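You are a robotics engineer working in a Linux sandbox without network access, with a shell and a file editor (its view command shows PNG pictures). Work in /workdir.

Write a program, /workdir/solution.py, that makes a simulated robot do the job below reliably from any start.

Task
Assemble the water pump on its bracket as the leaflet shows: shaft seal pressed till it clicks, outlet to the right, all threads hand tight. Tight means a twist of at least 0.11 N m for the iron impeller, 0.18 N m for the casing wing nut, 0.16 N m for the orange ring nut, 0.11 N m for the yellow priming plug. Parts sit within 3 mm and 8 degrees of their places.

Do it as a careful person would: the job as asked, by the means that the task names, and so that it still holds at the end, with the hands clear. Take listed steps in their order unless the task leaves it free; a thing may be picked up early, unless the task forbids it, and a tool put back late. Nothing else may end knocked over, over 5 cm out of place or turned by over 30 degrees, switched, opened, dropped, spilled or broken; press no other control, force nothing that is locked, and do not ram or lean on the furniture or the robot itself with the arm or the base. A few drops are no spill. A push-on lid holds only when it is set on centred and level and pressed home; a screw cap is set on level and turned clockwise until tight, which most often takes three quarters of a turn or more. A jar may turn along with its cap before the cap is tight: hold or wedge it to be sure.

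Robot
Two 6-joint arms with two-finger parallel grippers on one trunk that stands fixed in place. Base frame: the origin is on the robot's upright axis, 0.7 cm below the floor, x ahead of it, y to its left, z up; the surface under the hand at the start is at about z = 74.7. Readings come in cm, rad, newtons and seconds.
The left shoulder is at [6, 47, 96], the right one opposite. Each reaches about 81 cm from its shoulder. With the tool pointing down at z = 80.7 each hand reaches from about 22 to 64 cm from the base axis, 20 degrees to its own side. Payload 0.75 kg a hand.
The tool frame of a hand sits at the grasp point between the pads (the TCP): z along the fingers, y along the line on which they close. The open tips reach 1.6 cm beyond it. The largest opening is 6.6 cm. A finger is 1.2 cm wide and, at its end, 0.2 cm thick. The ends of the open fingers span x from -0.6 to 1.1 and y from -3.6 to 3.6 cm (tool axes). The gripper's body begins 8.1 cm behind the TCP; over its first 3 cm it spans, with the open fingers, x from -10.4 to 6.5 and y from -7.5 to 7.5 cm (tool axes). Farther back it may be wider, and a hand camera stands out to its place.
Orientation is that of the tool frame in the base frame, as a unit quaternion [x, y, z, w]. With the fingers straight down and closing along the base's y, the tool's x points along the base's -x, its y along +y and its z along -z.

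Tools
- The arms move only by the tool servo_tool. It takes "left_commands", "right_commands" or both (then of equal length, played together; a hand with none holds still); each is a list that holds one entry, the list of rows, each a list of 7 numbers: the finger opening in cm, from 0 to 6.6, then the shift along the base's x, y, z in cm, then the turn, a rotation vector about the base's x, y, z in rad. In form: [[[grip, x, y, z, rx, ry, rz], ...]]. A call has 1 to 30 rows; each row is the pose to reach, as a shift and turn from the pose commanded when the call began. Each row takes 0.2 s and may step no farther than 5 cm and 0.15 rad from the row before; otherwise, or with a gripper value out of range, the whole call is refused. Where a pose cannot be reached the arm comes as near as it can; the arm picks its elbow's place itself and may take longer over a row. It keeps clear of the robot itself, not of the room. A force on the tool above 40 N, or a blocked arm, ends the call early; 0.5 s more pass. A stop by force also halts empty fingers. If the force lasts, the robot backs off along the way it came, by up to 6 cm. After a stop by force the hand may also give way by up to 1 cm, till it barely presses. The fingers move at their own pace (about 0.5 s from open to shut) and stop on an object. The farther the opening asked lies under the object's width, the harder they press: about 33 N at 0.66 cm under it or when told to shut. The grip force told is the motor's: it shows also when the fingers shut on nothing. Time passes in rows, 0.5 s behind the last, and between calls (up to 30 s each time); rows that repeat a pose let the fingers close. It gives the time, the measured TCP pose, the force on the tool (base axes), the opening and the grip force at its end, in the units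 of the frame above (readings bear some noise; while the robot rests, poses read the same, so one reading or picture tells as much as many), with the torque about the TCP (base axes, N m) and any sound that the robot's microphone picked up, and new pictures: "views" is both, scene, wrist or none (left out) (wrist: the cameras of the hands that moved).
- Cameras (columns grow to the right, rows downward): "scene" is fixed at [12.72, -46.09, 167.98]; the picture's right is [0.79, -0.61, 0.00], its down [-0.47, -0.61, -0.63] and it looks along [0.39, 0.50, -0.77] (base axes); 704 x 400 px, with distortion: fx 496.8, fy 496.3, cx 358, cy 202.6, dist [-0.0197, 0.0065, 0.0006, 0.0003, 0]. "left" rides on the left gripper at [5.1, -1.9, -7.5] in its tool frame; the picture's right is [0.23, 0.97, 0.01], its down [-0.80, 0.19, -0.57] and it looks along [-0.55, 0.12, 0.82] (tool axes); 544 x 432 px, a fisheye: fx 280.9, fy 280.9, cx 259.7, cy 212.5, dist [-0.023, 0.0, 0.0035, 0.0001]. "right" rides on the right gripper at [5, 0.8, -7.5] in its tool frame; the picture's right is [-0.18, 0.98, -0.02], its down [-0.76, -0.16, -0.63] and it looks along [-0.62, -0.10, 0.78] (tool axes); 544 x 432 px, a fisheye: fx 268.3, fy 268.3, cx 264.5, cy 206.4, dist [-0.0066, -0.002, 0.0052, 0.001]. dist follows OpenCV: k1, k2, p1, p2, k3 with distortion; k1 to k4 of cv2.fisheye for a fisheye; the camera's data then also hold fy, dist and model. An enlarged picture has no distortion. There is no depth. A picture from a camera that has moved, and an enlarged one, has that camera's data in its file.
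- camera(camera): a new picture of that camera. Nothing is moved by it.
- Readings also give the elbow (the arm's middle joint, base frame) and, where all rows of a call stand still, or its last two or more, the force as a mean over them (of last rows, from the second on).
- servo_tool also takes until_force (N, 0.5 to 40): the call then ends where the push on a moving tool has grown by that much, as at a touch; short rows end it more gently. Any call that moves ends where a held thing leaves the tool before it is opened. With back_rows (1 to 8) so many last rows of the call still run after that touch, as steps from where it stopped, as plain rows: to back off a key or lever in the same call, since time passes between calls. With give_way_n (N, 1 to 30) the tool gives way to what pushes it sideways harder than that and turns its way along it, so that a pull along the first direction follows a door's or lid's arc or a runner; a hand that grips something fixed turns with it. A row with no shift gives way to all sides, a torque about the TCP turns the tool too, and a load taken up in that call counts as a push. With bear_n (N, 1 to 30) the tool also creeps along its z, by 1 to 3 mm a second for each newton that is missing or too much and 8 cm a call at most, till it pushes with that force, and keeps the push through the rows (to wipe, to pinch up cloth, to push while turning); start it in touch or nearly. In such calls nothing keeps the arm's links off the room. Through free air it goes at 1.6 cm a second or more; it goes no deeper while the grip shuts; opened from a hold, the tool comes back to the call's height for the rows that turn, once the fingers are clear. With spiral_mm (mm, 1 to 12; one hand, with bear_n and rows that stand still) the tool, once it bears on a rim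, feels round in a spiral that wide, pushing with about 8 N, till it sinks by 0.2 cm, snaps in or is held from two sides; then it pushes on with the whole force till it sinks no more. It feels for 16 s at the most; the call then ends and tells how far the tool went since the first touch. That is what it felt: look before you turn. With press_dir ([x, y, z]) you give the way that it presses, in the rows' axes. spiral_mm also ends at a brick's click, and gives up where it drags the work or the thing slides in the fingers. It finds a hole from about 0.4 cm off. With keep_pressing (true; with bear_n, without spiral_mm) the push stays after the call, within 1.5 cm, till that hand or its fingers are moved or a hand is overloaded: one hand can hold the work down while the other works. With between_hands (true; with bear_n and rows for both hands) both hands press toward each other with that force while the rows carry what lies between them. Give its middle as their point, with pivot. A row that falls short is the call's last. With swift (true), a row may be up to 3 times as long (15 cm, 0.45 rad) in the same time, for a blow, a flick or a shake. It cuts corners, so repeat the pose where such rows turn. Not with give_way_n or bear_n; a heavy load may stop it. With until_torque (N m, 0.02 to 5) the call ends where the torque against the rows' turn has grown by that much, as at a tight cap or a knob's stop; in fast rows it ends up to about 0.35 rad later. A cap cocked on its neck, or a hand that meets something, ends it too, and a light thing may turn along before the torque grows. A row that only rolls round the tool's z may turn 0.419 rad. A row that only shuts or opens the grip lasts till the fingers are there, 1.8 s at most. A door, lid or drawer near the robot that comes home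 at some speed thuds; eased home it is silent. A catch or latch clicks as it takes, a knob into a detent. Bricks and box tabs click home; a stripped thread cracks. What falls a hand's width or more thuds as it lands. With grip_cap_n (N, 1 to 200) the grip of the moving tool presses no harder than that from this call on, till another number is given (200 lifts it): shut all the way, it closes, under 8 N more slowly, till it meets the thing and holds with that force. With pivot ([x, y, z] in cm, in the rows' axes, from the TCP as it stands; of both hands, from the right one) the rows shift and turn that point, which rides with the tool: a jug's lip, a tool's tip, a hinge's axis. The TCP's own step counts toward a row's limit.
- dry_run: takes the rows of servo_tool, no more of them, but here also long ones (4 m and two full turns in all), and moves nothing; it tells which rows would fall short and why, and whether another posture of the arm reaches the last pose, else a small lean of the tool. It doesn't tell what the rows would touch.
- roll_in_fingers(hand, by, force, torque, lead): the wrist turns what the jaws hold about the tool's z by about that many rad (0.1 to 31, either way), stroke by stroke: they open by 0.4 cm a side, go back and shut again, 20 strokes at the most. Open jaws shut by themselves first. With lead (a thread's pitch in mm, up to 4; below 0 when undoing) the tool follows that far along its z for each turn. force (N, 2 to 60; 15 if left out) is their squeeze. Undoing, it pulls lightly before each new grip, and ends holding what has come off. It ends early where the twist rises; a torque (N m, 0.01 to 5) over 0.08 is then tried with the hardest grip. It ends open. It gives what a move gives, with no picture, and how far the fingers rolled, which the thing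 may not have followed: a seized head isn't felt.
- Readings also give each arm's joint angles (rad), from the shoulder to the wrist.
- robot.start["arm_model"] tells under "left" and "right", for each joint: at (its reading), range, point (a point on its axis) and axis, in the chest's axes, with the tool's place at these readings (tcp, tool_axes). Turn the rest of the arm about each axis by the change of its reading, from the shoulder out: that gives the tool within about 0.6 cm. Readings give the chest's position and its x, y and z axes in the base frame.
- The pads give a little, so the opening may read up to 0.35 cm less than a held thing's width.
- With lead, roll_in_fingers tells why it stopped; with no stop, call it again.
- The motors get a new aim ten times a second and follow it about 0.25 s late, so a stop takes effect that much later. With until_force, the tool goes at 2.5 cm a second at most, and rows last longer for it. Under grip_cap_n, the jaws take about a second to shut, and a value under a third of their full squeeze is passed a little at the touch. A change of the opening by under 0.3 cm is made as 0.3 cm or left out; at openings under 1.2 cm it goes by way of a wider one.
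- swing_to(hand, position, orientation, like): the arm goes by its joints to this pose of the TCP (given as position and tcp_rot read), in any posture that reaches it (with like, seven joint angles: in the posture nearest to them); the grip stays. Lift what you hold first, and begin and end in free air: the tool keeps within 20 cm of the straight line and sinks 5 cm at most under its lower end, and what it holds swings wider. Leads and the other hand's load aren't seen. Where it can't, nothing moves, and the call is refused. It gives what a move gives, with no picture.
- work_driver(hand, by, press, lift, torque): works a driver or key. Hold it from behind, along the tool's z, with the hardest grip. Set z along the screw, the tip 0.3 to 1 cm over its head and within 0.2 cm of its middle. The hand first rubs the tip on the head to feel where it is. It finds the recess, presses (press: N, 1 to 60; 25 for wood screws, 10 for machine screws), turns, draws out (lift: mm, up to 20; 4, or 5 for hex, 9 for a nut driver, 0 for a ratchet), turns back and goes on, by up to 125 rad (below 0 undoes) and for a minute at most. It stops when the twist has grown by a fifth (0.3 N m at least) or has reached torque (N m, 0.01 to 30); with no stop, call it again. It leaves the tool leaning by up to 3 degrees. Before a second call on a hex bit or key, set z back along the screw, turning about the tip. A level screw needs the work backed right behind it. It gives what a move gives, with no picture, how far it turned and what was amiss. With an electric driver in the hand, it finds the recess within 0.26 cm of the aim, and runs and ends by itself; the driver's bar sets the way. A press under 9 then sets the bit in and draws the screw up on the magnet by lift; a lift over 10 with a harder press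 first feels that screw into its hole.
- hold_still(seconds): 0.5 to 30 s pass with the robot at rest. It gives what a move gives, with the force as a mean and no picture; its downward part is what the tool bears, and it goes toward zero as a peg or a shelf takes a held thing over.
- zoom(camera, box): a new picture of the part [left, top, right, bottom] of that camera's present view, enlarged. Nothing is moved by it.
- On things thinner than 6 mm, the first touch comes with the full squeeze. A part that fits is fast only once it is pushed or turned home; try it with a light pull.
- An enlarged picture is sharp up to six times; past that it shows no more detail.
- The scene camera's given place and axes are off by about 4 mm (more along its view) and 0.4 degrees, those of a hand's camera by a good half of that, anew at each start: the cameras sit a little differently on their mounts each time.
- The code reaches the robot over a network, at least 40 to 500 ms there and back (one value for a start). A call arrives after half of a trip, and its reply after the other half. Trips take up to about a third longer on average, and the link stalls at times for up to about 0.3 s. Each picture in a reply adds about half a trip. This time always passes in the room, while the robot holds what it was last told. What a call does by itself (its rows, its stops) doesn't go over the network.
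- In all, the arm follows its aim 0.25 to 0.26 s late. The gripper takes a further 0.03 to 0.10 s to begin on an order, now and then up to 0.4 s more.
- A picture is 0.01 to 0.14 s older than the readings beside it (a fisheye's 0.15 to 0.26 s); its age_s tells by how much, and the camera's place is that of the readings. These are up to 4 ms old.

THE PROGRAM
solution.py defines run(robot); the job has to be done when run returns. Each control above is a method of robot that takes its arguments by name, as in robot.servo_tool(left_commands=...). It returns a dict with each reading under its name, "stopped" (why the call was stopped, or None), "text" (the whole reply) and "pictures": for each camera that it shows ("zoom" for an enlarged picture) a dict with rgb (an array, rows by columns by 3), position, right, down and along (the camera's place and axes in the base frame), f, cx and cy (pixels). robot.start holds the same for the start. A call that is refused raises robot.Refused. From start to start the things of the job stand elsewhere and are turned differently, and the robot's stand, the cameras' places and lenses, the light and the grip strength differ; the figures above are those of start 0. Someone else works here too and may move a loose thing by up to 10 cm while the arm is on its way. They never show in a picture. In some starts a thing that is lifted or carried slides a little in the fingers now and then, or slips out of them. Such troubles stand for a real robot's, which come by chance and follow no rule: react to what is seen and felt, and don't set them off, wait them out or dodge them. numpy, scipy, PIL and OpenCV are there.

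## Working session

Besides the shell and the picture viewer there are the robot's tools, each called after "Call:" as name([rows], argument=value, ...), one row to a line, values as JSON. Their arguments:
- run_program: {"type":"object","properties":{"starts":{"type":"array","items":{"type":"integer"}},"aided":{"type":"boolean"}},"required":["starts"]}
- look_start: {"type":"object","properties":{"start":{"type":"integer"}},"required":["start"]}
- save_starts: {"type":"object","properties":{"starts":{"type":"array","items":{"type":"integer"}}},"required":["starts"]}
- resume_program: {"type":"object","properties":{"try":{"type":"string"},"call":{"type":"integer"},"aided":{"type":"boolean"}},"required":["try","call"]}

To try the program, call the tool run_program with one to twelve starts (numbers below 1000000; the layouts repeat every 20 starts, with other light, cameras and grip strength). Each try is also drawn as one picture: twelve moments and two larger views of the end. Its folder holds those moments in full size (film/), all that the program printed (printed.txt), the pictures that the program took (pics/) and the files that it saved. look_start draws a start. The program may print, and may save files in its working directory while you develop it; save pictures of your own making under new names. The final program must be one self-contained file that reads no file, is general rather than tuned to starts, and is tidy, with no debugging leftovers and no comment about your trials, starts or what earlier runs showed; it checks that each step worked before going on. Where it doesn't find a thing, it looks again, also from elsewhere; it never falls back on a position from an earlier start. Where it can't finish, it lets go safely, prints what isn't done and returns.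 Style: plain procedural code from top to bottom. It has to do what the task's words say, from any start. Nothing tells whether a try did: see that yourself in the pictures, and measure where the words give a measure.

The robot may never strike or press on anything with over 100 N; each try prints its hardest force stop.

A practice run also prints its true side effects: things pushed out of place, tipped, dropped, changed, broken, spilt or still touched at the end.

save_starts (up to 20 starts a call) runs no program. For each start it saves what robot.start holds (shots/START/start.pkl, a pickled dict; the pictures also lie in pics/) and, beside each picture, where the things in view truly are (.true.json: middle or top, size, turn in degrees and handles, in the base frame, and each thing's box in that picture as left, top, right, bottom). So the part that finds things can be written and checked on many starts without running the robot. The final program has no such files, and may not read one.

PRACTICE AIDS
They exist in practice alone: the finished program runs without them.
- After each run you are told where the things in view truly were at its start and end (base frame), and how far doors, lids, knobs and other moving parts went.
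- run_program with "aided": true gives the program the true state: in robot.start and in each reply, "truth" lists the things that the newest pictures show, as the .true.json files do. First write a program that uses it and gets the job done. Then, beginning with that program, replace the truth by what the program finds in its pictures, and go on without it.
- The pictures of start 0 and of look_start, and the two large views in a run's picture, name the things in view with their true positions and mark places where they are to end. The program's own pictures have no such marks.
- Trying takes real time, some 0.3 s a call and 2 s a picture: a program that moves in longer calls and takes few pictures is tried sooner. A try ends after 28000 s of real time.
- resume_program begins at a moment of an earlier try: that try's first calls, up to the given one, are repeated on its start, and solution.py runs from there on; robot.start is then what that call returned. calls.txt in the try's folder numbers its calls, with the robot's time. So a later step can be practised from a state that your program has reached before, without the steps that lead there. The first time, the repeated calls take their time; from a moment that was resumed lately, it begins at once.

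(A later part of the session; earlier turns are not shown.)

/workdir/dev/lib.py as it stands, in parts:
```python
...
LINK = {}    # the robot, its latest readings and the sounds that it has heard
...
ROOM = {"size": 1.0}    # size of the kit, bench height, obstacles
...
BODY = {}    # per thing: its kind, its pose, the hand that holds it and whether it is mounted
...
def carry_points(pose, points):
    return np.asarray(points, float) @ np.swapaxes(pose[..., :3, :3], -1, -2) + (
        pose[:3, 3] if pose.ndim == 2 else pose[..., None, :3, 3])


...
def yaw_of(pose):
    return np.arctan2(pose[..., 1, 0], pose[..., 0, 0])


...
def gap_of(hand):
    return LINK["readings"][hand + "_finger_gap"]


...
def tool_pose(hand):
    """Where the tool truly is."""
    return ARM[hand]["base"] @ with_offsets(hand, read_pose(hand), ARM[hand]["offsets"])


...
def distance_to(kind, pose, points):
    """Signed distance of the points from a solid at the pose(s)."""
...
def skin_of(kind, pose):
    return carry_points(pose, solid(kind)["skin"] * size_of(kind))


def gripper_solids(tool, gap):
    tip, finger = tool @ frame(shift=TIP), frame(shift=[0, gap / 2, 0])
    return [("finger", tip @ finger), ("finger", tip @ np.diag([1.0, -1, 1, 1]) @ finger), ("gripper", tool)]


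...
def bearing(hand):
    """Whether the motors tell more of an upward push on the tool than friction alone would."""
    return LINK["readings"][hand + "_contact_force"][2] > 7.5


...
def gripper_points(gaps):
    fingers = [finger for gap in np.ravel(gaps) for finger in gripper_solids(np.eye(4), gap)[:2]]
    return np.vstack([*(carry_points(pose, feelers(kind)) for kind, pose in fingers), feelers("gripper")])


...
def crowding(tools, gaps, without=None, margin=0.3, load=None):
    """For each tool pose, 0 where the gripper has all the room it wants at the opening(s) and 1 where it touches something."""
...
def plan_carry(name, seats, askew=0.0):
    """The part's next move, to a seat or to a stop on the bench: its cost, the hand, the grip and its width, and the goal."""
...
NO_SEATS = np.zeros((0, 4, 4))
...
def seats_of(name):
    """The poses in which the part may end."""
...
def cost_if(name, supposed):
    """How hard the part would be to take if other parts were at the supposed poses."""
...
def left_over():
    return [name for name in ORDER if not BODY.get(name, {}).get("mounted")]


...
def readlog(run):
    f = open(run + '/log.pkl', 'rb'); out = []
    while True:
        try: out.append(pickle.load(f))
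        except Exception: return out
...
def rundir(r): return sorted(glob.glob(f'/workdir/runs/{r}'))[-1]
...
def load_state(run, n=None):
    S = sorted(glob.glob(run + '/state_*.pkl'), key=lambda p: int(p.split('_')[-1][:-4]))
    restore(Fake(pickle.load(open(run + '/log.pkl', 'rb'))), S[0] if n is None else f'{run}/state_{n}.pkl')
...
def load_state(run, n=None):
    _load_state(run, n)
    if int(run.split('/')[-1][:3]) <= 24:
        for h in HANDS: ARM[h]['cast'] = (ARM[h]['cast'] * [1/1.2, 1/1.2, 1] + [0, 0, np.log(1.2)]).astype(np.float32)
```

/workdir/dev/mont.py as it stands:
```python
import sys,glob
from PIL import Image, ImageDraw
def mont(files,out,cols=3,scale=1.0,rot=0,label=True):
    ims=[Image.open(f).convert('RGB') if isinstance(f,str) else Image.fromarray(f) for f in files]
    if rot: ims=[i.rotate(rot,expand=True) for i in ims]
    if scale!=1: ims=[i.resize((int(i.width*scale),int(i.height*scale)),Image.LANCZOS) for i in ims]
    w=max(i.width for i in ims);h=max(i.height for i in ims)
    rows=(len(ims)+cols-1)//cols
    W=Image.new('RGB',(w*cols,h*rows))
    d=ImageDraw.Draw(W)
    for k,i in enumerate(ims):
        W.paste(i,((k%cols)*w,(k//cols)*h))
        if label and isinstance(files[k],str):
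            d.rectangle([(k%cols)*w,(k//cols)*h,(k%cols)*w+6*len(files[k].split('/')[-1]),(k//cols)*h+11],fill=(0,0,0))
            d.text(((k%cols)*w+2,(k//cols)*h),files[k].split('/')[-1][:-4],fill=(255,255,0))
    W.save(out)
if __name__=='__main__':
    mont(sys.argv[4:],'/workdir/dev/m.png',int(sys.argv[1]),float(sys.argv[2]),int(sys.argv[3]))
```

View /workdir/dev/m.png

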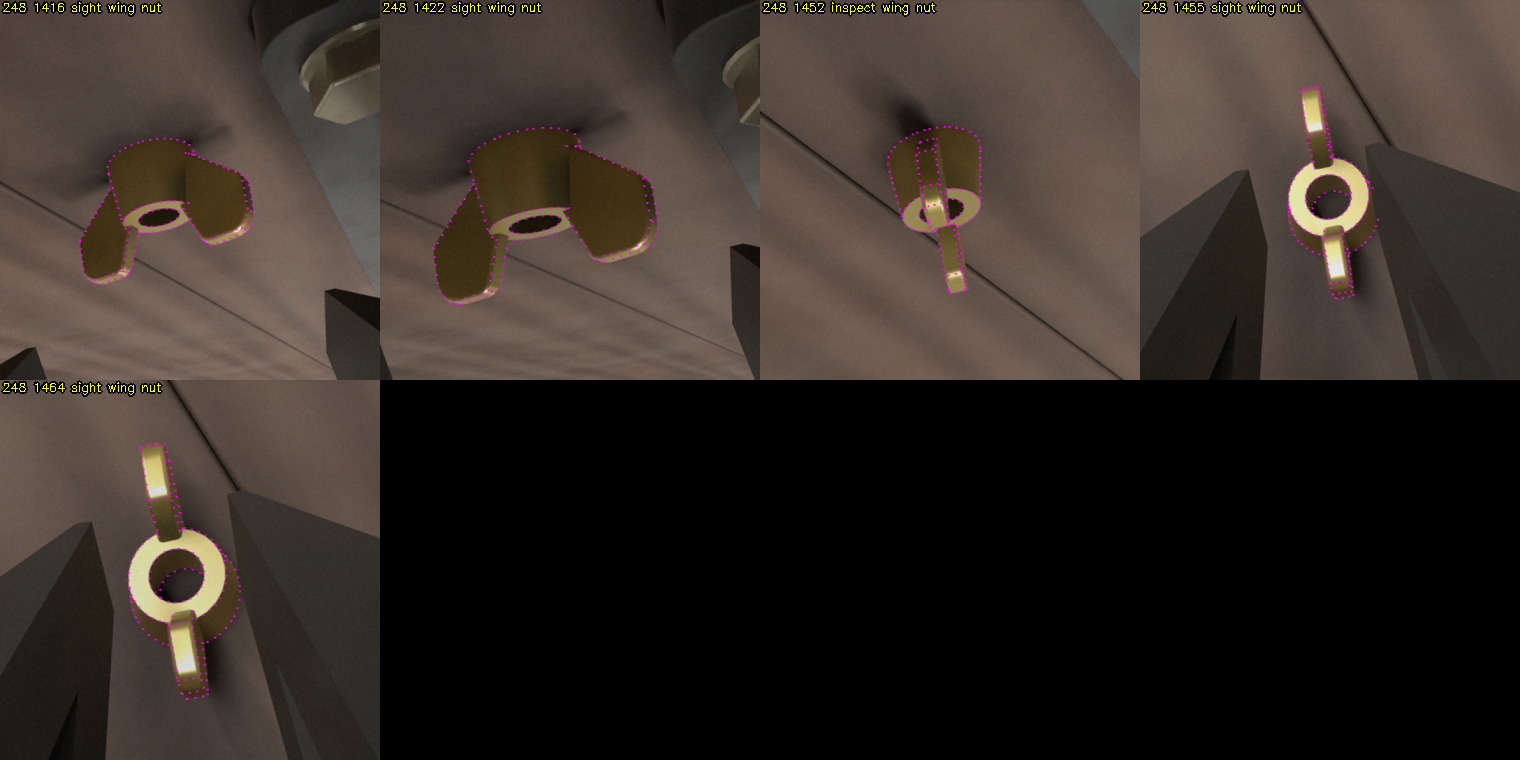

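```bash
cd /workdir/dev && cat offline.py | head -90; cat src/15_shapes.py; ls ../runs/028_start248/pics | sed -n 1,400p | awk 'NR%40==0'
```

```text
import glob, json
sys.path.insert(0, '/workdir/dev')
from mont import mont
def unpack(v): return dict(v, rgb=cv2.imdecode(v['jpg'], 1))
def readlog(run):
    f = open(run + '/log.pkl', 'rb'); out = []
    while True:
        try: out.append(pickle.load(f))
        except Exception: return out
class Fake:
    def __init__(s, start): s.start = start
def truth_of(k):
    d = {}
    for c in ('scene', 'left', 'right'):
        for t in json.load(open(f'/workdir/shots/{k%20}/pics/000_{c}.true.json'))['things']: d[(t['name'], tuple(t['centre']))] = t
    return list(d.values())
def load_survey(k, n='010'):
    run=f'/workdir/runs/{n}_start{k}'; L=readlog(run); begin(Fake(L[0])); V=[unpack(v) for v in pickle.load(open(run+'/views.pkl','rb'))][:24]
    A,X,P,z=pickle.load(open(run+'/cal.pkl','rb')); [ARM[h].update(A[h]) for h in HANDS]; ROOM.update(bench=z,size=1.0,spots=X); BODY.clear()
    for v,(p,g,c) in zip(V,P): v.update(pose=p,grippers=g,clear=c)
    return V
STARTS=[0,101,102,103,106,108,111,113,115,116,118,119]
def plot(series, size=(480,360), title=''):
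    im=np.full((size[1],size[0],3),255,np.uint8); P=np.vstack([np.c_[x,y] for x,y in series]); lo,hi=P.min(0),P.max(0)+1e-9
    for n,(x,y) in enumerate(series):
        p=((np.c_[x,y]-lo)/(hi-lo)*[size[0]-20,-(size[1]-40)]+[10,size[1]-15]).astype(np.int32); c=[(0,0,200),(200,0,0),(0,150,0),(0,0,0)][n%4]
        cv2.polylines(im,[p],False,c,1,cv2.LINE_AA)
        for q in p: cv2.circle(im,tuple(map(int,q)),2,c,-1)
    cv2.putText(im,f'{title} x {lo[0]:.2f}..{hi[0]:.2f} y {lo[1]:.2f}..{hi[1]:.2f}',(5,14),0,.45,(0,0,0),1,cv2.LINE_AA); return im
def rundir(r): return sorted(glob.glob(f'/workdir/runs/{r}'))[-1]
def loadall(p):
    f = open(p, 'rb'); out = []
    while True:
        try: out.append(pickle.load(f))
        except Exception: return out
@cache
def picmap(run):
    ns = [x[0] for x in readlog(run)[1:] if x[3]['pictures']]
    files = sorted(glob.glob(run + '/pics/*.png'), key=lambda p: int(p.split('/')[-1].split('_')[0]))
    return dict(zip(ns, files[-len(ns):]))
def with_rgb(run, v):
    return dict(v, rgb=cv2.imread(picmap(run)[v['n']])[..., ::-1].copy())
def shows(run): return loadall(run + '/shows.pkl')
def load_state(run, n=None):
    S = sorted(glob.glob(run + '/state_*.pkl'), key=lambda p: int(p.split('_')[-1][:-4]))
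    restore(Fake(pickle.load(open(run + '/log.pkl', 'rb'))), S[0] if n is None else f'{run}/state_{n}.pkl')
def tune(kind, make, x0, items, steps=(0.08, 0.04, 0.02), spread=(.02, .02, .02, .1, .1, .02)):
    """items: (view, pose, screens, size). coordinate search on the shape's numbers"""
    def score(x):
        SHAPES[kind] = make(*x); solid.cache_clear(); s = []
        for v, p, scr, ROOM['size'] in items: s.append(fit([(kind, p)], [dict(v, grippers={})], spread, scr, (4, 2, 1.5))[1])
        return np.mean(s)
    for v, *_ in items: softened(v)
    x = np.array(x0, float); best = score(x); print('from', best)
    for st in steps:
        for _ in range(2):
            for i in range(len(x)):
                for sg in (1, -1):
                    y = x.copy(); y[i] += sg * st; s = score(y)
                    if s > best: x, best = y, s; break
    print(kind, x.round(3).tolist(), best); return x
def fake_layout(k, plug_dir=0.0):
    begin(Fake(pickle.load(open(f'/workdir/shots/{k}/start.pkl', 'rb')))); BODY.clear(); T = truth_of(k); n = 0
    ROOM.update(size=1.0, bench=np.percentile([t['foot_top_z'][0] for t in T if 'foot_top_z' in t], 25), obstacles=KDTree(np.zeros((1, 3))))
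    for t in T:
        kind = KINDS.get(t['name']); yaw = np.radians(t.get('yaw', 0) + 90)
        if 'spanner' in t['name']: ROOM['obstacles'] = KDTree(np.array(t['centre']) + np.column_stack(combinations([-1.5, 0, 1.5], [-1.5, 0, 1.5], np.arange(-4, 4.6))))
        if not kind: continue
        R = spin(2, plug_dir) @ spin(1, QUARTER) if kind == 'plug' else spin(2, yaw)
        pose = frame(shift=t['centre']) @ R @ frame(shift=-(solid(kind)['low'] + solid(kind)['high']) / 2)
        n += kind == 'wing nut'
        BODY[kind + f' {n}' * (kind == 'wing nut')] = dict(kind=kind, pose=pose, hand=None, mounted=False)
        if kind == 'gasket':
            BODY['bracket'] = dict(kind='bracket', hand=None, mounted=True, pose=frame(UP * yaw, [*t['centre'][:2], ROOM['bench'] + 3.25]) @ frame(shift=[-9.2, 19.6, 0]))
def views_from(run, a=0, b=10**9, count=30):
    start, *L = readlog(run); V = []; LINK['readings'] = start
    for n, name, args, r in L:
        if 'left_position' in r: LINK['readings'] = r
        if name == 'camera' and a <= n <= b and len(V) < count:
            DEV['n'] = n; V.append(with_rgb(run, as_view(args['camera'], r['pictures'][args['camera']])))
    return V
def truth_at(run, n=0):
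    start, *L = readlog(run)
    return start['truth'] if n == 0 and start.get('truth') else truth_of(int(run.split('start')[-1]))
_load_state = load_state
def load_state(run, n=None):
    _load_state(run, n)
    if int(run.split('/')[-1][:3]) <= 24:
        for h in HANDS: ARM[h]['cast'] = (ARM[h]['cast'] * [1/1.2, 1/1.2, 1] + [0, 0, np.log(1.2)]).astype(np.float32)


# ---------------------------------------------------------------- the gripper and the kit

ORDER = ["seal", "shim", "impeller", "gasket", "diffuser", "neck ring", "casing", "wing nut 1", "wing nut 2", "wing nut 3",
         "washer", "plug", "valve", "hose tail", "ring nut"]
STUD_ANGLES = np.radians([90, -30, -150])
STUD_CIRCLE = 5.8
STUD_ENDS = np.vstack(carry_points(spin(2, STUD_ANGLES), [[STUD_CIRCLE, 0, height] for height in (5.75, 5, 4.2)]))
PORT = np.array([0, -6.35, 4.28])
QUARTER = np.pi / 2
DROOP = 2.2    # how far the gasket hangs down when it is held by its wall
WINGED = ("wing nut", "plug")
TIP = np.array([0.35, 0.05, 1.5])    # middle of the fingers' ends in the tool frame


def ring(inner, outer, height, bevel):
    return lathe([inner + bevel, 0, outer - bevel, 0, outer, bevel, outer, height - bevel,
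                  outer - bevel, height, inner + bevel, height, inner, height - bevel, inner, bevel])


SHAPES = {
    "finger": [loft((0, -0.505, 0.505, -0.01, 0.15), (-4.6, -2.105, 1.405, 0.45, 2.2)),
               loft((-4.6, -2.1, 1.4, 0.45, 2.2), (-6.5, -3, 2.5, 0.8, 2.6), (-9, -2.5, 1.7, 1.0, 2.7))],
    "gripper": [loft((-7.3, -2.3, 1.9, -7.6, 7.6), (-10.2, -4.1, 1.9, -7.6, 7.6)),
                loft((-10, -4, 2.2, -2.8, 2.8), (-21, -3.5, 3, -3.2, 3.2)),
                loft((-9.4, -11, -9.5, -2.8, 2.8), (-12, -11.8, -3, -2.8, 2.8), (-14, -8.5, -3, -2.8, 2.8)),
                loft((-7, 4.8, 6.4, -3, 3), (-9.4, 1.5, 6.4, -3, 3))],
    "bracket": [lathe([0, -2.75, 4, -2.75, 4, -0.77, 5.5, -0.77, 5.5, 0, 4.5, 0, 4.5, 0.3, 4.4, 0.4, 4.3, 0.4, 4.2, 0.3,
                       4.2, 0, 0.59, 0, 0.59, 2.35, 0.46, 2.5, 0, 2.5]),
                *around(STUD_ANGLES, lathe([0, -0.77, 0.88, -0.77, 0.88, -0.01, 0.29, -0.01, 0.29, 5.8, 0.175, 6, 0, 6],
                                           (STUD_CIRCLE, 0, 0))),
                prism([-7.25, -3.3, 7.25, -3.3, 7.25, -2.75, -7.25, -2.75], 7.25)],
    "seal": [lathe([0.62, 0, 1.25, 0, 1.25, 0.32, 1.12, 0.32, 1.12, 0.87, 1.22, 0.87, 1.22, 1.16, 0.62, 1.16])],
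    "shim": [ring(0.615, 1.115, 0.2, 0.042)],
    "impeller": [lathe([0.62, 0, 3.35, 0, 3.35, 0.3, 0.96, 0.3, 0.96, 2.43, 0.81, 2.58, 0, 2.58, 0, 1.4, 0.62, 1.4])],
    "gasket": [ring(4.55, 5.22, 0.28, 0.05)],
    "diffuser": [lathe([3.7, 0, 4.14, 0, 4.14, 3, 3.94, 3.2, 1.52, 3.2, 1.52, 4.87, 1.42, 4.97, 1.19, 4.97, 1.19, 2.9,
                        3.7, 2.9])],
    "neck ring": [ring(1.6, 2.24, 0.64, 0.06)],
    "casing": [lathe([4.55, 0, 5.2, 0, 5.2, 0.43, 4.92, 0.7, 4.92, 3.64, 4.53, 4.13, 2, 4.13, 2, 6.6, 1.92, 6.73,
                      1.58, 6.73, 1.58, 3.75, 4.55, 3.6]),
               *around(STUD_ANGLES, lathe([0.33, 0, 0.765, 0, 0.765, 4.3, 0.48, 4.3, 0.33, 4.15], (STUD_CIRCLE, 0, 0))),
               lathe([0.8, 4.6, 1.24, 4.6, 1.24, 9.04, 0.8, 9.04], (0, 0, 1.79), (QUARTER, 0, 0)),
               lathe([0.685, -1.6, 1.107, -2, 1.107, 0, 0.685, 0], PORT)],
    "wing nut": [lathe([0.315, 0, 0.67, 0, 0.562, 0.865, 0.315, 0.865]),
                 *around([0, np.pi], prism([0.45, 0.16, 0.67, 0.16, 1.42, 0.78, 1.435, 1.28, 1.325, 1.5, 0.71, 1.5,
                                            0.45, 0.865], 0.124))],
    "washer": [ring(0.68, 1.1, 0.25, 0.045)],
    "plug": [lathe([0, 0, 0.535, 0, 0.655, 0.12, 0.655, 1.08, 1.125, 1.08, 1.125, 1.48, 0, 1.48]),
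             prism([-1.09, 1.48, 1.09, 1.48, 1.09, 2.85, -1.09, 2.85], 0.25)],
    "valve": [lathe([0, 0, 1.35, 0, 1.5, 0.15, 1.5, 0.72, 1.98, 0.72, 1.98, 1.02, 0.79, 1.02, 0.79, 2.12, 0.645, 2.27,
                     0, 2.27])],
    "hose tail": [lathe([0.85, 0, 1.97, 0, 1.97, 0.355, 1.2, 0.355, 1.2, 4.2, 1.055, 4.38, 0.85, 4.38])],
    "ring nut": [lathe([2.05, 0, 2.58, 0, 2.58, 1.92, 2.39, 2.1, 1.27, 2.1, 1.27, 1.72, 2.05, 1.72])],
}
067_left.png
1074_zoom.png
1242_zoom.png
1392_zoom.png
1514_right.png
164_zoom.png
1733_zoom.png
1795_left.png
1852_right.png
1913_right.png
```

```bash
cd /workdir/dev && cat > t_blk.py <<'E'
from lib import *
import sys
def where(run, state, calls, name):
    load_state(run, state)
    start, *L = readlog(run)
    for n, nm, a, r in L:
        if n in calls:
            LINK['readings'] = r
            hand = 'right' if 'right_commands' in a else 'left'
            tool = tool_pose(hand); own = gripper_points(gap_of(hand)); P = carry_points(tool, own)
            print(n, hand, tool[:3, 3], 'crowd', crowding(tool[None], gap_of(hand), name), r[hand + '_contact_force'], r[hand + '_moment'])
            for nme, b in BODY.items():
                d = distance_to(b['kind'], b['pose'], P)
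                S = skin_of(b['kind'], b['pose']); e = np.min([distance_to(*g, S) for g in gripper_solids(tool, gap_of(hand))], 0)
                if min(d.min(), e.min()) < 2.5: print('   ', nme, round(d.min(), 2), own[d.argmin()], P[d.argmin()], '| rev', round(e.min(), 2), carry_points(inv(tool), S[e.argmin()]), S[e.argmin()])
            d = ROOM['obstacles'].query(P)[0]; print('    obst', round(d.min(), 2), own[d.argmin()], P[d.argmin()], 'bench', (P[:, 2] - ROOM['bench']).min())
if __name__ == '__main__':
    where(rundir(sys.argv[1].replace(':', '_start')), int(sys.argv[2]), list(map(int, sys.argv[4:])), sys.argv[3])
E
python3 t_blk.py 028:248 1452 'wing nut 3' 1430 1431 1457 1459 1461 1462 1483
```

```text
1430 right [62.03 -5.79 80.78] crowd [0.] [16.4, 8.0, -8.5] [0.06, -0.16, -0.28]
    bracket 2.77 [-1.52  2.45 -2.43] [59.37 -5.8  83.45] | rev 1.95 [-2.9   4.67 -1.37] [57.94 -3.42 83.88]
    casing 1.98 [-1.19  2.02 -1.47] [59.98 -5.44 82.61] | rev 1.68 [ 1.77  9.04 -5.01] [51.75 -7.12 82.38]
    wing nut 2 1.45 [-1.79  2.78 -3.08] [58.94 -6.   84.06] | rev 1.36 [-2.62  3.54 -1.55] [58.87 -4.12 83.78]
    obst 4.25 [ 6.42  3.02 -8.03] [ 55.42 -14.22  80.6 ] bench 4.719266427126541
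1431 right [61.69 -6.4  83.64] crowd [1.09] [4.2, 1.3, 0.0] [-0.12, -0.06, 0.14]
    bracket 0.89 [-0.4   3.87  0.75] [58.4  -4.18 83.58] | rev 0.79 [-0.97  4.6   0.97] [57.94 -3.42 83.88]
    casing 0.66 [0.45 3.55 1.5 ] [58.67 -4.28 82.44] | rev 0.63 [0.08 3.99 2.03] [58.5  -3.52 82.38]
    wing nut 2 -0.07 [-0.32  3.71  1.02] [58.6  -4.1  83.33] | rev 0.07 [-0.24  3.65  1.31] [58.71 -3.97 83.08]
    obst 7.36 [ 0.83 -3.24  1.5 ] [64.87 -7.04 81.93] bench 7.449783923024768
1457 right [62.19 -4.39 78.39] crowd [0.99] [-5.3, -4.0, 12.9] [-0.14, 0.92, 0.31]
    bracket 1.51 [ 1.74 -2.74 -3.  ] [59.34 -4.03 81.76] | rev 0.85 [ 3.2  -4.3  -4.52] [57.94 -3.42 83.88]
    casing 0.01 [-2.3  -7.28 -7.3 ] [52.64 -7.26 81.88] | rev -0.24 [-1.86 -7.15 -7.57] [52.81 -7.22 82.38]
    diffuser 2.64 [ 0.76 -7.6  -7.3 ] [53.33 -5.23 84.09] | rev 2.04 [-1.1  -8.97 -4.49] [52.4  -3.94 80.82]
    gasket 2.49 [-1.04 -2.28 -1.91] [59.21 -5.24 78.99] | rev 2.31 [-1.3  -5.2  -0.84] [56.86 -3.4  78.1 ]
    washer 1.62 [-11.78  -2.75 -11.67] [ 52.28 -17.96  78.02] | rev 1.26 [-13.4   -3.59 -11.36] [ 51.11 -18.38  76.64]
    wing nut 2 0.5 [ 2.36 -2.6  -4.25] [59.27 -4.52 83.08] | rev 0.2 [ 2.67 -3.14 -4.3 ] [58.87 -4.12 83.34]
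    wing nut 3 1.09 [-0.16 -0.58  1.5 ] [62.1  -3.25 77.25] | rev 0.99 [-0.92 -0.1   2.38] [62.56 -3.37 76.08]
    obst 1.16 [-11.18   2.71  -9.85] [ 57.93 -18.86  77.13] bench 2.650603568845497
1459 right [62.44 -4.29 78.48] crowd [1.04] [-12.6, -7.8, 22.0] [-0.32, 1.33, 0.26]
    bracket 1.67 [ 1.09 -2.92 -3.72] [58.98 -4.72 81.86] | rev 0.98 [ 3.01 -4.47 -4.6 ] [57.94 -3.42 83.88]
    casing -0.07 [-2.3  -7.28 -7.3 ] [52.84 -7.09 81.89] | rev -0.32 [-2.03 -7.26 -7.73] [52.81 -7.22 82.38]
    diffuser 2.62 [ 0.76 -7.6  -7.3 ] [53.55 -5.1  84.13] | rev 1.97 [-1.32 -9.11 -4.65] [52.4  -3.94 80.82]
    gasket 2.54 [-1.04 -2.28 -1.91] [59.45 -5.12 79.06] | rev 2.38 [-1.54 -5.37 -0.98] [56.86 -3.4  78.1 ]
    washer 1.63 [-11.78  -2.75 -11.67] [ 52.37 -17.74  77.9 ] | rev 1.25 [-13.49  -3.56 -11.64] [ 51.11 -18.38  76.64]
    wing nut 2 0.59 [ 2.36 -2.6  -4.25] [59.5  -4.45 83.15] | rev 0.21 [ 2.82 -3.32 -4.68] [58.87 -4.12 83.78]
    wing nut 3 1.12 [-0.16 -0.58  1.5 ] [62.37 -3.14 77.35] | rev 1.14 [-1.16 -0.28  2.28] [62.56 -3.37 76.08]
    obst 0.96 [-11.18   2.71  -9.85] [ 58.01 -18.7   77.02] bench 2.539689080296256
1461 right [62.39 -4.22 78.52] crowd [1.03] [-3.1, -3.1, 28.5] [-0.6, 2.27, 0.27]
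    bracket 1.61 [ 1.09 -2.92 -3.72] [58.93 -4.68 81.89] | rev 0.91 [ 2.99 -4.39 -4.58] [57.94 -3.42 83.88]
    casing -0.05 [-2.3  -7.28 -7.3 ] [52.82 -7.13 81.93] | rev -0.29 [-2.03 -7.26 -7.68] [52.81 -7.22 82.38]
    diffuser 2.63 [ 0.76 -7.6  -7.3 ] [53.5  -5.11 84.16] | rev 2.0 [-1.29 -9.08 -4.59] [52.4  -3.94 80.82]
    gasket 2.51 [-1.04 -2.28 -1.91] [59.42 -5.09 79.1 ] | rev 2.36 [-1.54 -5.32 -0.94] [56.86 -3.4  78.1 ]
    washer 1.77 [-11.78  -2.75 -11.67] [ 52.5  -17.81  78.  ] | rev 1.34 [-13.55  -3.72 -11.56] [ 51.11 -18.38  76.64]
    wing nut 2 0.51 [ 2.36 -2.6  -4.25] [59.45 -4.39 83.18] | rev 0.13 [ 2.78 -3.24 -4.67] [58.87 -4.12 83.78]
    wing nut 3 1.18 [-0.16 -0.58  1.5 ] [62.31 -3.08 77.39] | rev 1.19 [-1.2  -0.21  2.29] [62.56 -3.37 76.08]
    obst 1.02 [-11.18   2.71  -9.85] [ 58.16 -18.7   77.14] bench 2.659273808470047
1462 right [62.39 -4.24 78.53] crowd [1.01] [-0.8, 0.0, 32.7] [-0.81, 2.76, 0.42]
    bracket 1.63 [ 1.09 -2.92 -3.72] [58.93 -4.7  81.9 ] | rev 0.92 [ 3.   -4.4  -4.56] [57.94 -3.42 83.88]
    casing -0.02 [-2.3  -7.28 -7.3 ] [52.82 -7.16 81.93] | rev -0.27 [-2.02 -7.27 -7.65] [52.81 -7.22 82.38]
    diffuser 2.64 [ 0.76 -7.6  -7.3 ] [53.5  -5.14 84.16] | rev 2.02 [-1.27 -9.09 -4.57] [52.4  -3.94 80.82]
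    gasket 2.53 [-1.04 -2.28 -1.91] [59.42 -5.11 79.11] | rev 2.37 [-1.53 -5.33 -0.92] [56.86 -3.4  78.1 ]
    washer 1.79 [-11.78  -2.75 -11.67] [ 52.52 -17.84  78.01] | rev 1.35 [-13.55  -3.76 -11.54] [ 51.11 -18.38  76.64]
    wing nut 2 0.52 [ 2.36 -2.6  -4.25] [59.45 -4.41 83.19] | rev 0.14 [ 2.79 -3.25 -4.65] [58.87 -4.12 83.78]
    wing nut 3 1.19 [-0.16 -0.58  1.5 ] [62.31 -3.1  77.39] | rev 1.19 [-1.2  -0.22  2.31] [62.56 -3.37 76.08]
    obst 1.05 [-11.18   2.71  -9.85] [ 58.18 -18.72  77.16] bench 2.676824184330485
1483 right [62.06 -4.43 78.35] crowd [0.87] [9.3, 4.2, 33.0] [-0.94, 3.09, 0.67]
    bracket 1.42 [ 1.74 -2.74 -3.  ] [59.2  -4.08 81.71] | rev 0.78 [ 3.31 -4.18 -4.49] [57.94 -3.42 83.88]
    casing 0.22 [-2.3  -7.28 -7.3 ] [52.59 -7.48 81.91] | rev -0.1 [-1.74 -7.2  -7.4 ] [52.81 -7.22 82.38]
    diffuser 2.69 [ 0.76 -7.6  -7.3 ] [53.23 -5.39 84.08] | rev 2.16 [-0.87 -8.96 -4.31] [52.4  -3.94 80.82]
    gasket 2.47 [-0.4  -1.96 -1.27] [59.78 -4.67 78.97] | rev 2.31 [-1.1  -5.15 -0.71] [56.86 -3.4  78.1 ]
    washer 1.94 [-11.78  -2.75 -11.67] [ 52.51 -18.27  78.27] | rev 1.39 [-13.43  -3.97 -11.01] [ 51.11 -18.38  76.64]
    wing nut 2 0.45 [ 2.36 -2.6  -4.25] [59.15 -4.54 83.04] | rev 0.29 [ 2.76 -3.04 -4.28] [58.87 -4.12 83.34]
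    wing nut 3 1.02 [-0.16  0.68  1.5 ] [63.07 -3.86 77.18] | rev 0.93 [-0.78  0.01  2.43] [62.56 -3.37 76.08]
    obst 1.45 [-11.18   2.71  -9.85] [ 58.18 -19.04  77.4 ] bench 2.696676676433512
```

View /workdir/runs/028_start248/film/08_2711s.png

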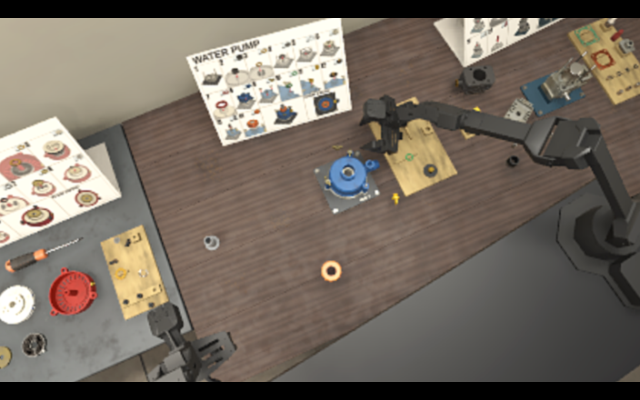

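```bash
cd /workdir/dev && ./lg 028:248 'STATE' | head -16; cat > t.py <<'E'
from lib import *
import lib
run = rundir('028_start248')
S = sorted(int(p.split('_')[-1][:-4]) for p in glob.glob(run + '/state_*.pkl'))
for n in S[0], S[7], S[8], 1413, 1452:
    load_state(run, n)
    name = 'wing nut 3'
    pump = {other: seats_of(other)[0] for other in ("casing", "hose tail")}
    t=time.time()
    print(n, left_over()[0], BODY[name]['pose'][:3, 3], np.degrees(yaw_of(BODY[name]['pose'])), cost_if(name, {}), cost_if(name, pump), [(round(m[0],1), m[1], round(m[3],2)) for m in [plan_carry(name, NO_SEATS, a) for a in (0, .25, -.25, .55, -.55)]], time.time()-t)
E
python3 t.py
```

```text
== 028_start248
193 STATE seal mount
241 STATE shim mount
292 STATE impeller mount
475 STATE gasket mount
538 STATE diffuser mount
582 STATE neck ring mount
620 STATE neck ring mount
658 STATE casing mount
731 STATE wing nut 1 mount
937 STATE wing nut 2 mount
1413 STATE wing nut 3 mount
1431 STATE wing nut 3 find_again
1452 STATE wing nut 3 mount
1490 STATE wing nut 3 mount
1521 STATE wing nut 3 mount
193 seal [61.91 -5.46 74.58] 0.18179508349428095 7.467883880877505 11.857611218768318 [(np.float64(7.5), 'right', np.float64(1.26)), (np.float64(10.1), 'right', np.float64(1.76)), (np.float64(10.3), 'right', np.float64(3.31)), (np.float64(12.4), 'right', np.float64(2.31)), (np.float64(13.1), 'right', np.float64(3.96))] 4.696004390716553
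658 casing [61.91 -5.46 74.58] 0.18179508349428095 10.065344628727335 11.511836169593902 [(np.float64(10.1), 'right', np.float64(1.26)), (np.float64(10.2), 'right', np.float64(1.76)), (np.float64(10.3), 'right', np.float64(3.31)), (np.float64(12.3), 'right', np.float64(2.31)), (np.float64(13.1), 'right', np.float64(3.96))] 4.5762317180633545
731 wing nut 1 [61.91 -5.46 74.58] 0.18179508349428095 11.511836169593902 11.511836169593902 [(np.float64(25.6), 'right', np.float64(1.26)), (np.float64(12.4), 'right', np.float64(1.76)), (np.float64(11.5), 'right', np.float64(3.36)), (np.float64(23.0), 'right', np.float64(2.31)), (np.float64(15.8), 'right', np.float64(3.96))] 9.2630774974823
1413 wing nut 3 [61.91 -5.46 74.58] 0.18179508349428095 11.524732700105442 11.524732700105442 [(np.float64(25.6), 'right', np.float64(1.26)), (np.float64(12.4), 'right', np.float64(1.76)), (np.float64(11.5), 'right', np.float64(3.36)), (np.float64(23.0), 'right', np.float64(2.31)), (np.float64(15.8), 'right', np.float64(3.96))] 9.35003137588501
1452 wing nut 3 [63.04 -2.64 74.59] 63.070503316064695 21.891104925824358 21.891104925824358 [(np.float64(21.9), 'right', np.float64(0.25)), (np.float64(29.4), 'right', np.float64(1.71)), (np.float64(29.1), 'right', np.float64(0.75)), (np.float64(50.8), 'right', np.float64(3.91)), (np.float64(37.9), 'right', np.float64(2.36))] 2.6763999462127686
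```

```bash
cd /workdir/dev && ./lg 028:243 . 575-860 190 | cut -c1-190 | head -50; ./lg 028:252 . 1530-1660 170 | head -40
```

```text
== 028_start243
586 inspect neck ring [33.85 .06 -.05] tilt .48 .03
586 STATE neck ring mount
586 plan neck ring .00 ('right', True, ([., 0]), (.6)) 1.10 
589 sight neck ring [-.33 -.1 0 .23 1.13 -.1 ] .04
595 sight neck ring [-.39 .08 0 -.29 -.15 .33] -.00
599 at grip [-.51 .27 .5 ] 3.80
600 gap .32 .62 3.70
602 watch [1.5 -4.4 0 -1.6 -.8 2.2] -.07 -.01
604 watch [-2.8 -2.6 -.3 -.6 0 1.3] -.06 sway [.2 .5 .8] off [3.6 -.4 -.6 1.8 -1.7 32.9]
607 watch [.1 .3 0 -.4 -.2 0 ] -.04 sway [.6 .5 .8] off [-.4 .4 .3 -.8 1.1 19.8]
613 aligned [-.3 .1 -2.6]
615 down [-.1 .4 -.2] [5.0, 3.3, 3.2] ([51.5, -19.1, 83.2], None, None)
616 watch [.8 -.4 .1 .6 -.1 -.3] -.05 sway [.3 .4 1. ] off [-.8 -.1 -.1 -.1 -.7 17. ]
620 sight neck ring [-7.59 -.52 0 -4.09 4.92 -1.87] -.61
620 SETBACK the neck ring is not seen in its place 
625 inspect neck ring [51.72 -18.91 6.29] tilt 6.20 -.55
628 inspect neck ring [51.77 -18.65 6.12] tilt 14.81 -.52
628 STATE neck ring find_again
732 !! heard: thud
766 SETBACK the neck ring is not to be seen 
766 STATE neck ring find_again
788 inspect neck ring [54.78 -28.35 .04] tilt .39 .08
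788 STATE neck ring mount
788 plan neck ring .00 ('right', True, ([., 0]), (.6)) .91 
790 sight neck ring [-.47 -.61 0 .91 -.79 -.71] .03
795 sight neck ring [-.13 -.23 0 -.09 .23 .39] -.01
803 at grip [.1 .19 .56] 4.80
804 gap .35 .62 4.80
804 way out [.15 -.48 0 ]
807 watch [3. 0 0 -.5 -2.6 1.3] -.05 .03
809 watch [.1 -2.7 -.1 .2 0 1. ] -.08 sway [.3 .3 1.1] off [1.1 -2.1 -.1 .4 -2. 30.3]
812 watch [0 0 0 .1 0 -.2] -.08 sway [.2 .4 .7] off [-.2 .3 .2 -1.2 .2 20.6]
819 aligned [.4 -.3 -1.8]
820 down [.7 .6 1. ] [5.6, 4.2, 2.5] ([51.4, -19.1, 83.0], None, None)
821 watch [.3 .4 0 .1 -.1 -.2] -.08 sway [.4 .4 .5] off [-.4 .5 -.3 -.9 -.8 16.1]
825 SEATED neck ring [.7 -2. 0 0 .3 -1.1] ([51.5, -19.1, 81.2], None, None)
825 plan casing .00 ('right', True, ([57., 57.]), (3.9)) 6.01 
825 STATE casing mount
825 plan casing .00 ('right', True, ([57., 57.]), (3.9)) 6.01 
827 sight casing [.07 .11 -.12 .81 .42 -1.09] .13
832 sight casing [-.01 -.16 .02 .12 .42 .14] .11
840 at grip [.06 .11 1.45] 4.90
841 gap 3.89 3.86 32.80
841 way out [-1.25 -1.6 0 ]
844 watch [-1.2 -11.7 -.1 -6.3 .4 8.3] .09 .03
846 watch [-.1 -.1 0 0 0 0 ] .08 sway [-.4 -.2 -.1] off [0 .4 .4 2.2 -2.8 74.1]
850 watch [0 .1 -.1 .1 -.1 0 ] .07 sway [-.4 -.3 .1] off [-.2 .1 .1 -1. -.1 57.1]
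851 aligned [.2 0 -1. ]
== 028_start252
1531 sight washer [-.06 -.03 0 .6 .93 -1.16] .09
1540 sight washer [.27 -.05 0 -.02 .15 -.41] .07
1552 at grip [.02 -.26 -4.74] 7.70
1553 gap .00 2.14 23.90
1553 SETBACK the fingers have missed the washer 
1558 inspect washer [47.31 -18.95 1.2 ] tilt .15 .10
1558 STATE washer mount
1558 plan washer .00 ('right', True, ([11., 11.]), (2.1)) .84 
1560 sight washer [-.02 -.18 0 .5 -.17 -.87] .13
1565 sight washer [.18 .17 0 -.1 .21 -.52] .12
1573 at grip [-1.51 .16 -6.34] 24.40
1574 gap .00 2.14 25.60
1574 SETBACK the fingers have missed the washer 
1579 inspect washer [47.27 -18.95 1.21] tilt .09 .10
1579 STATE washer mount
1579 plan washer .00 ('right', True, ([12., 11.]), (2.1)) .87 
1581 sight washer [-.01 -.06 0 2.12 1.59 -1.39] .15
1588 sight washer [.2 0 0 .16 -.23 -.08] .12
1599 at grip [-.57 -1.56 -6.64] 18.40
1600 gap .00 2.14 22.60
1600 SETBACK the fingers have missed the washer 
1605 inspect washer [46.94 -19.19 1.17] tilt .13 .12
1605 STATE washer mount
1605 plan washer .00 ('right', True, ([11., 11.]), (2.1)) .88 
1607 sight washer [.19 .07 0 1.58 -.35 -.86] .14
1614 sight washer [-.01 .06 0 -.03 .16 -.16] .12
1625 at grip [.33 .12 .61] 10.00
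1626 gap 2.02 2.14 33.00
1628 watch [-1.1 -.4 .2 -.5 -1.1 -.8] .09 -.03
1630 watch [0 0 0 0 0 0] -.00 sway [-.9 -.3 .5] off [-.3 .4 0 .1 -.2 14.7]
1635 watch [0 0 0 0 0 0] .02 sway [-.5 0 -.2] off [0 0 0 -.3 .3 5.3]
1643 aligned [-.5 .6 -2. ]
1648 down [-.8 0 -1.8] [9.1, 7.0, 10.9] ([49.7, -7.0, 81.9], 172.0, 0)
1649 watch [0 0 0 0 0 -.1] .01 sway [-.5 -.3 -.5] off [0 0 -.1 .8 .3 2.2]
1652 SEATED washer [-.2 0 0 0 -.2 1.9] ([49.7, -7.0, 81.8], 172.0, 0)
1652 STATE plug mount
1652 plan plug .00 ('left', True, ([44., 46.]), (.5)) 4.98 
1655 sight plug [-.21 .26 -.18 -1.34 -1.37 -.47] .20
1659 sight plug [.07 .14 -.08 .05 .03 .52] .16
```

```bash
cd /workdir/dev && ./lg 028:256 'STATE|strokes' | head -24; ./lg 028:256 'TORQUE|twist' 1000-1400 170 | head -44
```

```text
== 028_start256
191 STATE seal mount
272 STATE shim mount
301 STATE shim find_again
323 STATE shim mount
353 STATE shim mount
377 STATE shim find_again
399 STATE shim mount
446 STATE impeller mount
471 STATE impeller mount
513 strokes [-5. 155.] least [-5. 145.]
667 STATE gasket mount
710 STATE diffuser mount
836 STATE neck ring mount
869 STATE neck ring mount
921 STATE casing mount
959 STATE casing mount
1024 STATE wing nut 1 mount
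1072 strokes [80 125.] least [-5. 15.]
1851 STATE wing nut 2 mount
1888 strokes [-5. 140] least [-5. 40]
2098 STATE wing nut 3 mount
2143 strokes [35. 180] least [-5. 180]
2289 STATE washer mount
== 028_start256
1080 twist right 115 lean 29 err [-1.1 .4 0 1.3 .3 2.6] Fz .50 Mz .12 gap 2.71 2.69
1082 TORQUE .01 -.00 height .71 tilt 0 yaw -118 ([53.2, -4.9, 84.2], 62.0, 0)
1091 twist right 90 lean 23 err [.1 -.7 .6 .1 .2 1.9] Fz 6.70 Mz .11 gap 1.06 1.06
1093 TORQUE .00 -.00 height .67 tilt 1 yaw 152 ([53.2, -4.9, 84.2], -28.0, 0)
1098 twist right 90 lean 23 err [.4 -.6 .3 2.2 .2 6.9] Fz 7.80 Mz .07 gap 2.62 .19
1100 TORQUE -.11 -.00 height .65 tilt 0 yaw -6 ([53.2, -4.9, 84.1], 174.0, 0)
1107 twist right 110 lean 29 err [.3 -.4 .2 0 .2 2.3] Fz 6.20 Mz .16 gap 2.74 2.74
1109 TORQUE .05 -.00 height .60 tilt 0 yaw -117 ([53.2, -4.9, 84.1], 63.0, 0)
1116 twist right 95 lean 23 err [.1 0 .2 -.6 .4 .8] Fz 4.00 Mz .08 gap 1.08 1.08
1118 TORQUE -.03 -.00 height .58 tilt 0 yaw 150 ([53.2, -4.9, 84.1], -30.0, 0)
1127 twist right 90 lean 23 err [.2 -.1 .4 -1.1 .3 -2. ] Fz 3.80 Mz .07 gap 2.64 1.13
1129 TORQUE -.10 -.00 height .54 tilt 0 yaw 15 ([53.2, -4.9, 84.0], -165.0, 0)
1133 twist right 105 lean 24 err [.7 -.6 .2 .5 .7 1.9] Fz 4.30 Mz .10 gap 2.76 2.76
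1135 TORQUE .00 -.00 height .53 tilt 1 yaw -90 ([53.2, -4.9, 84.0], 90.0, 0)
1142 twist right 100 lean 23 err [.6 -.4 .4 .7 0 2.5] Fz 7.30 Mz .10 gap 1.10 1.08
1144 TORQUE .00 -.00 height .48 tilt 0 yaw 171 ([53.2, -4.9, 84.0], -9.0, 0)
1154 twist right 100 lean 23 err [-.1 -.1 .7 .2 .5 .9] Fz 5.40 Mz .09 gap 2.71 2.71
1156 TORQUE -.01 -.00 height .48 tilt 1 yaw 68 ([53.2, -4.9, 83.9], -112.0, 0)
1163 twist right 100 lean 23 err [.3 -.7 .5 .1 .1 2.8] Fz 3.80 Mz .15 gap 1.03 1.03
1165 TORQUE .05 -.00 height .43 tilt 0 yaw -29 ([53.2, -4.9, 83.9], 151.0, 0)
1174 twist right 90 lean 23 err [.4 -.5 .1 .9 .2 1.8] Fz 6.80 Mz .00 gap 2.62 1.01
1176 TORQUE -.10 -.00 height .41 tilt 1 yaw -169 ([53.2, -4.9, 83.9], 11.0, 0)
1181 twist right 115 lean 29 err [.6 -.4 .6 -.3 .5 1.3] Fz 5.30 Mz .08 gap 2.76 2.76
1183 TORQUE -.02 -.00 height .38 tilt 1 yaw 75 ([53.2, -4.9, 83.8], -105.0, 0)
1193 twist right 95 lean 23 err [-.3 -.6 .5 .9 .3 3.7] Fz 6.00 Mz .14 gap 1.03 1.01
1195 TORQUE .04 -.00 height .37 tilt 5 yaw -22 ([53.2, -4.9, 83.8], 152.0, 0)
1203 twist right 100 lean 23 err [.3 0 .1 -1.6 .6 .3] Fz 6.10 Mz .12 gap 1.03 1.01
1205 TORQUE .02 -.00 height .31 tilt 1 yaw -166 ([53.2, -4.9, 83.8], 14.0, 0)
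1210 twist right 105 lean 24 err [.6 -.6 -.2 -.2 .7 2.1] Fz 6.30 Mz .10 gap 2.76 2.76
1212 TORQUE .00 -.00 height .29 tilt 0 yaw 88 ([53.2, -4.9, 83.8], -92.0, 0)
1217 twist right 100 lean 23 err [.6 0 0 -.4 .3 -.2] Fz 4.70 Mz .11 gap 1.18 1.15
1219 TORQUE .01 -.00 height .26 tilt 0 yaw -8 ([53.2, -4.9, 83.7], 172.0, 0)
1223 twist right 100 lean 23 err [0 -.1 .2 -.3 .5 2.8] Fz 6.60 Mz .11 gap 2.74 2.74
1225 TORQUE .01 -.00 height .26 tilt 1 yaw -108 ([53.2, -4.9, 83.7], 71.0, 0)
1233 twist right 100 lean 23 err [.5 -.6 .1 .6 .1 2.3] Fz 3.00 Mz .13 gap 1.06 1.06
1235 TORQUE .03 -.00 height .18 tilt 0 yaw 150 ([53.2, -4.9, 83.7], -29.0, 0)
1243 twist right 90 lean 23 err [-.4 -.1 -.1 2.3 -.1 1.5] Fz 5.90 Mz .00 gap 2.59 1.01
1245 TORQUE -.10 -.00 height .18 tilt 1 yaw 9 ([53.2, -4.9, 83.6], -171.0, 0)
1254 twist right 103 lean 29 err [.3 -.1 -.2 0 .3 -.4] Fz 3.60 Mz .08 gap 2.76 2.76
1256 TORQUE -.02 -.00 height .15 tilt 1 yaw -96 ([53.2, -4.9, 83.6], 84.0, 0)
1262 twist right 95 lean 23 err [.2 -.2 .2 -.1 .3 1.4] Fz 6.00 Mz .12 gap 1.13 1.13
1264 TORQUE .02 -.00 height .08 tilt 0 yaw 168 ([53.2, -4.9, 83.6], -12.0, 0)
1270 twist right 100 lean 23 err [-.3 -.1 .6 -.3 .6 -.5] Fz 4.50 Mz .14 gap 2.74 2.74
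```

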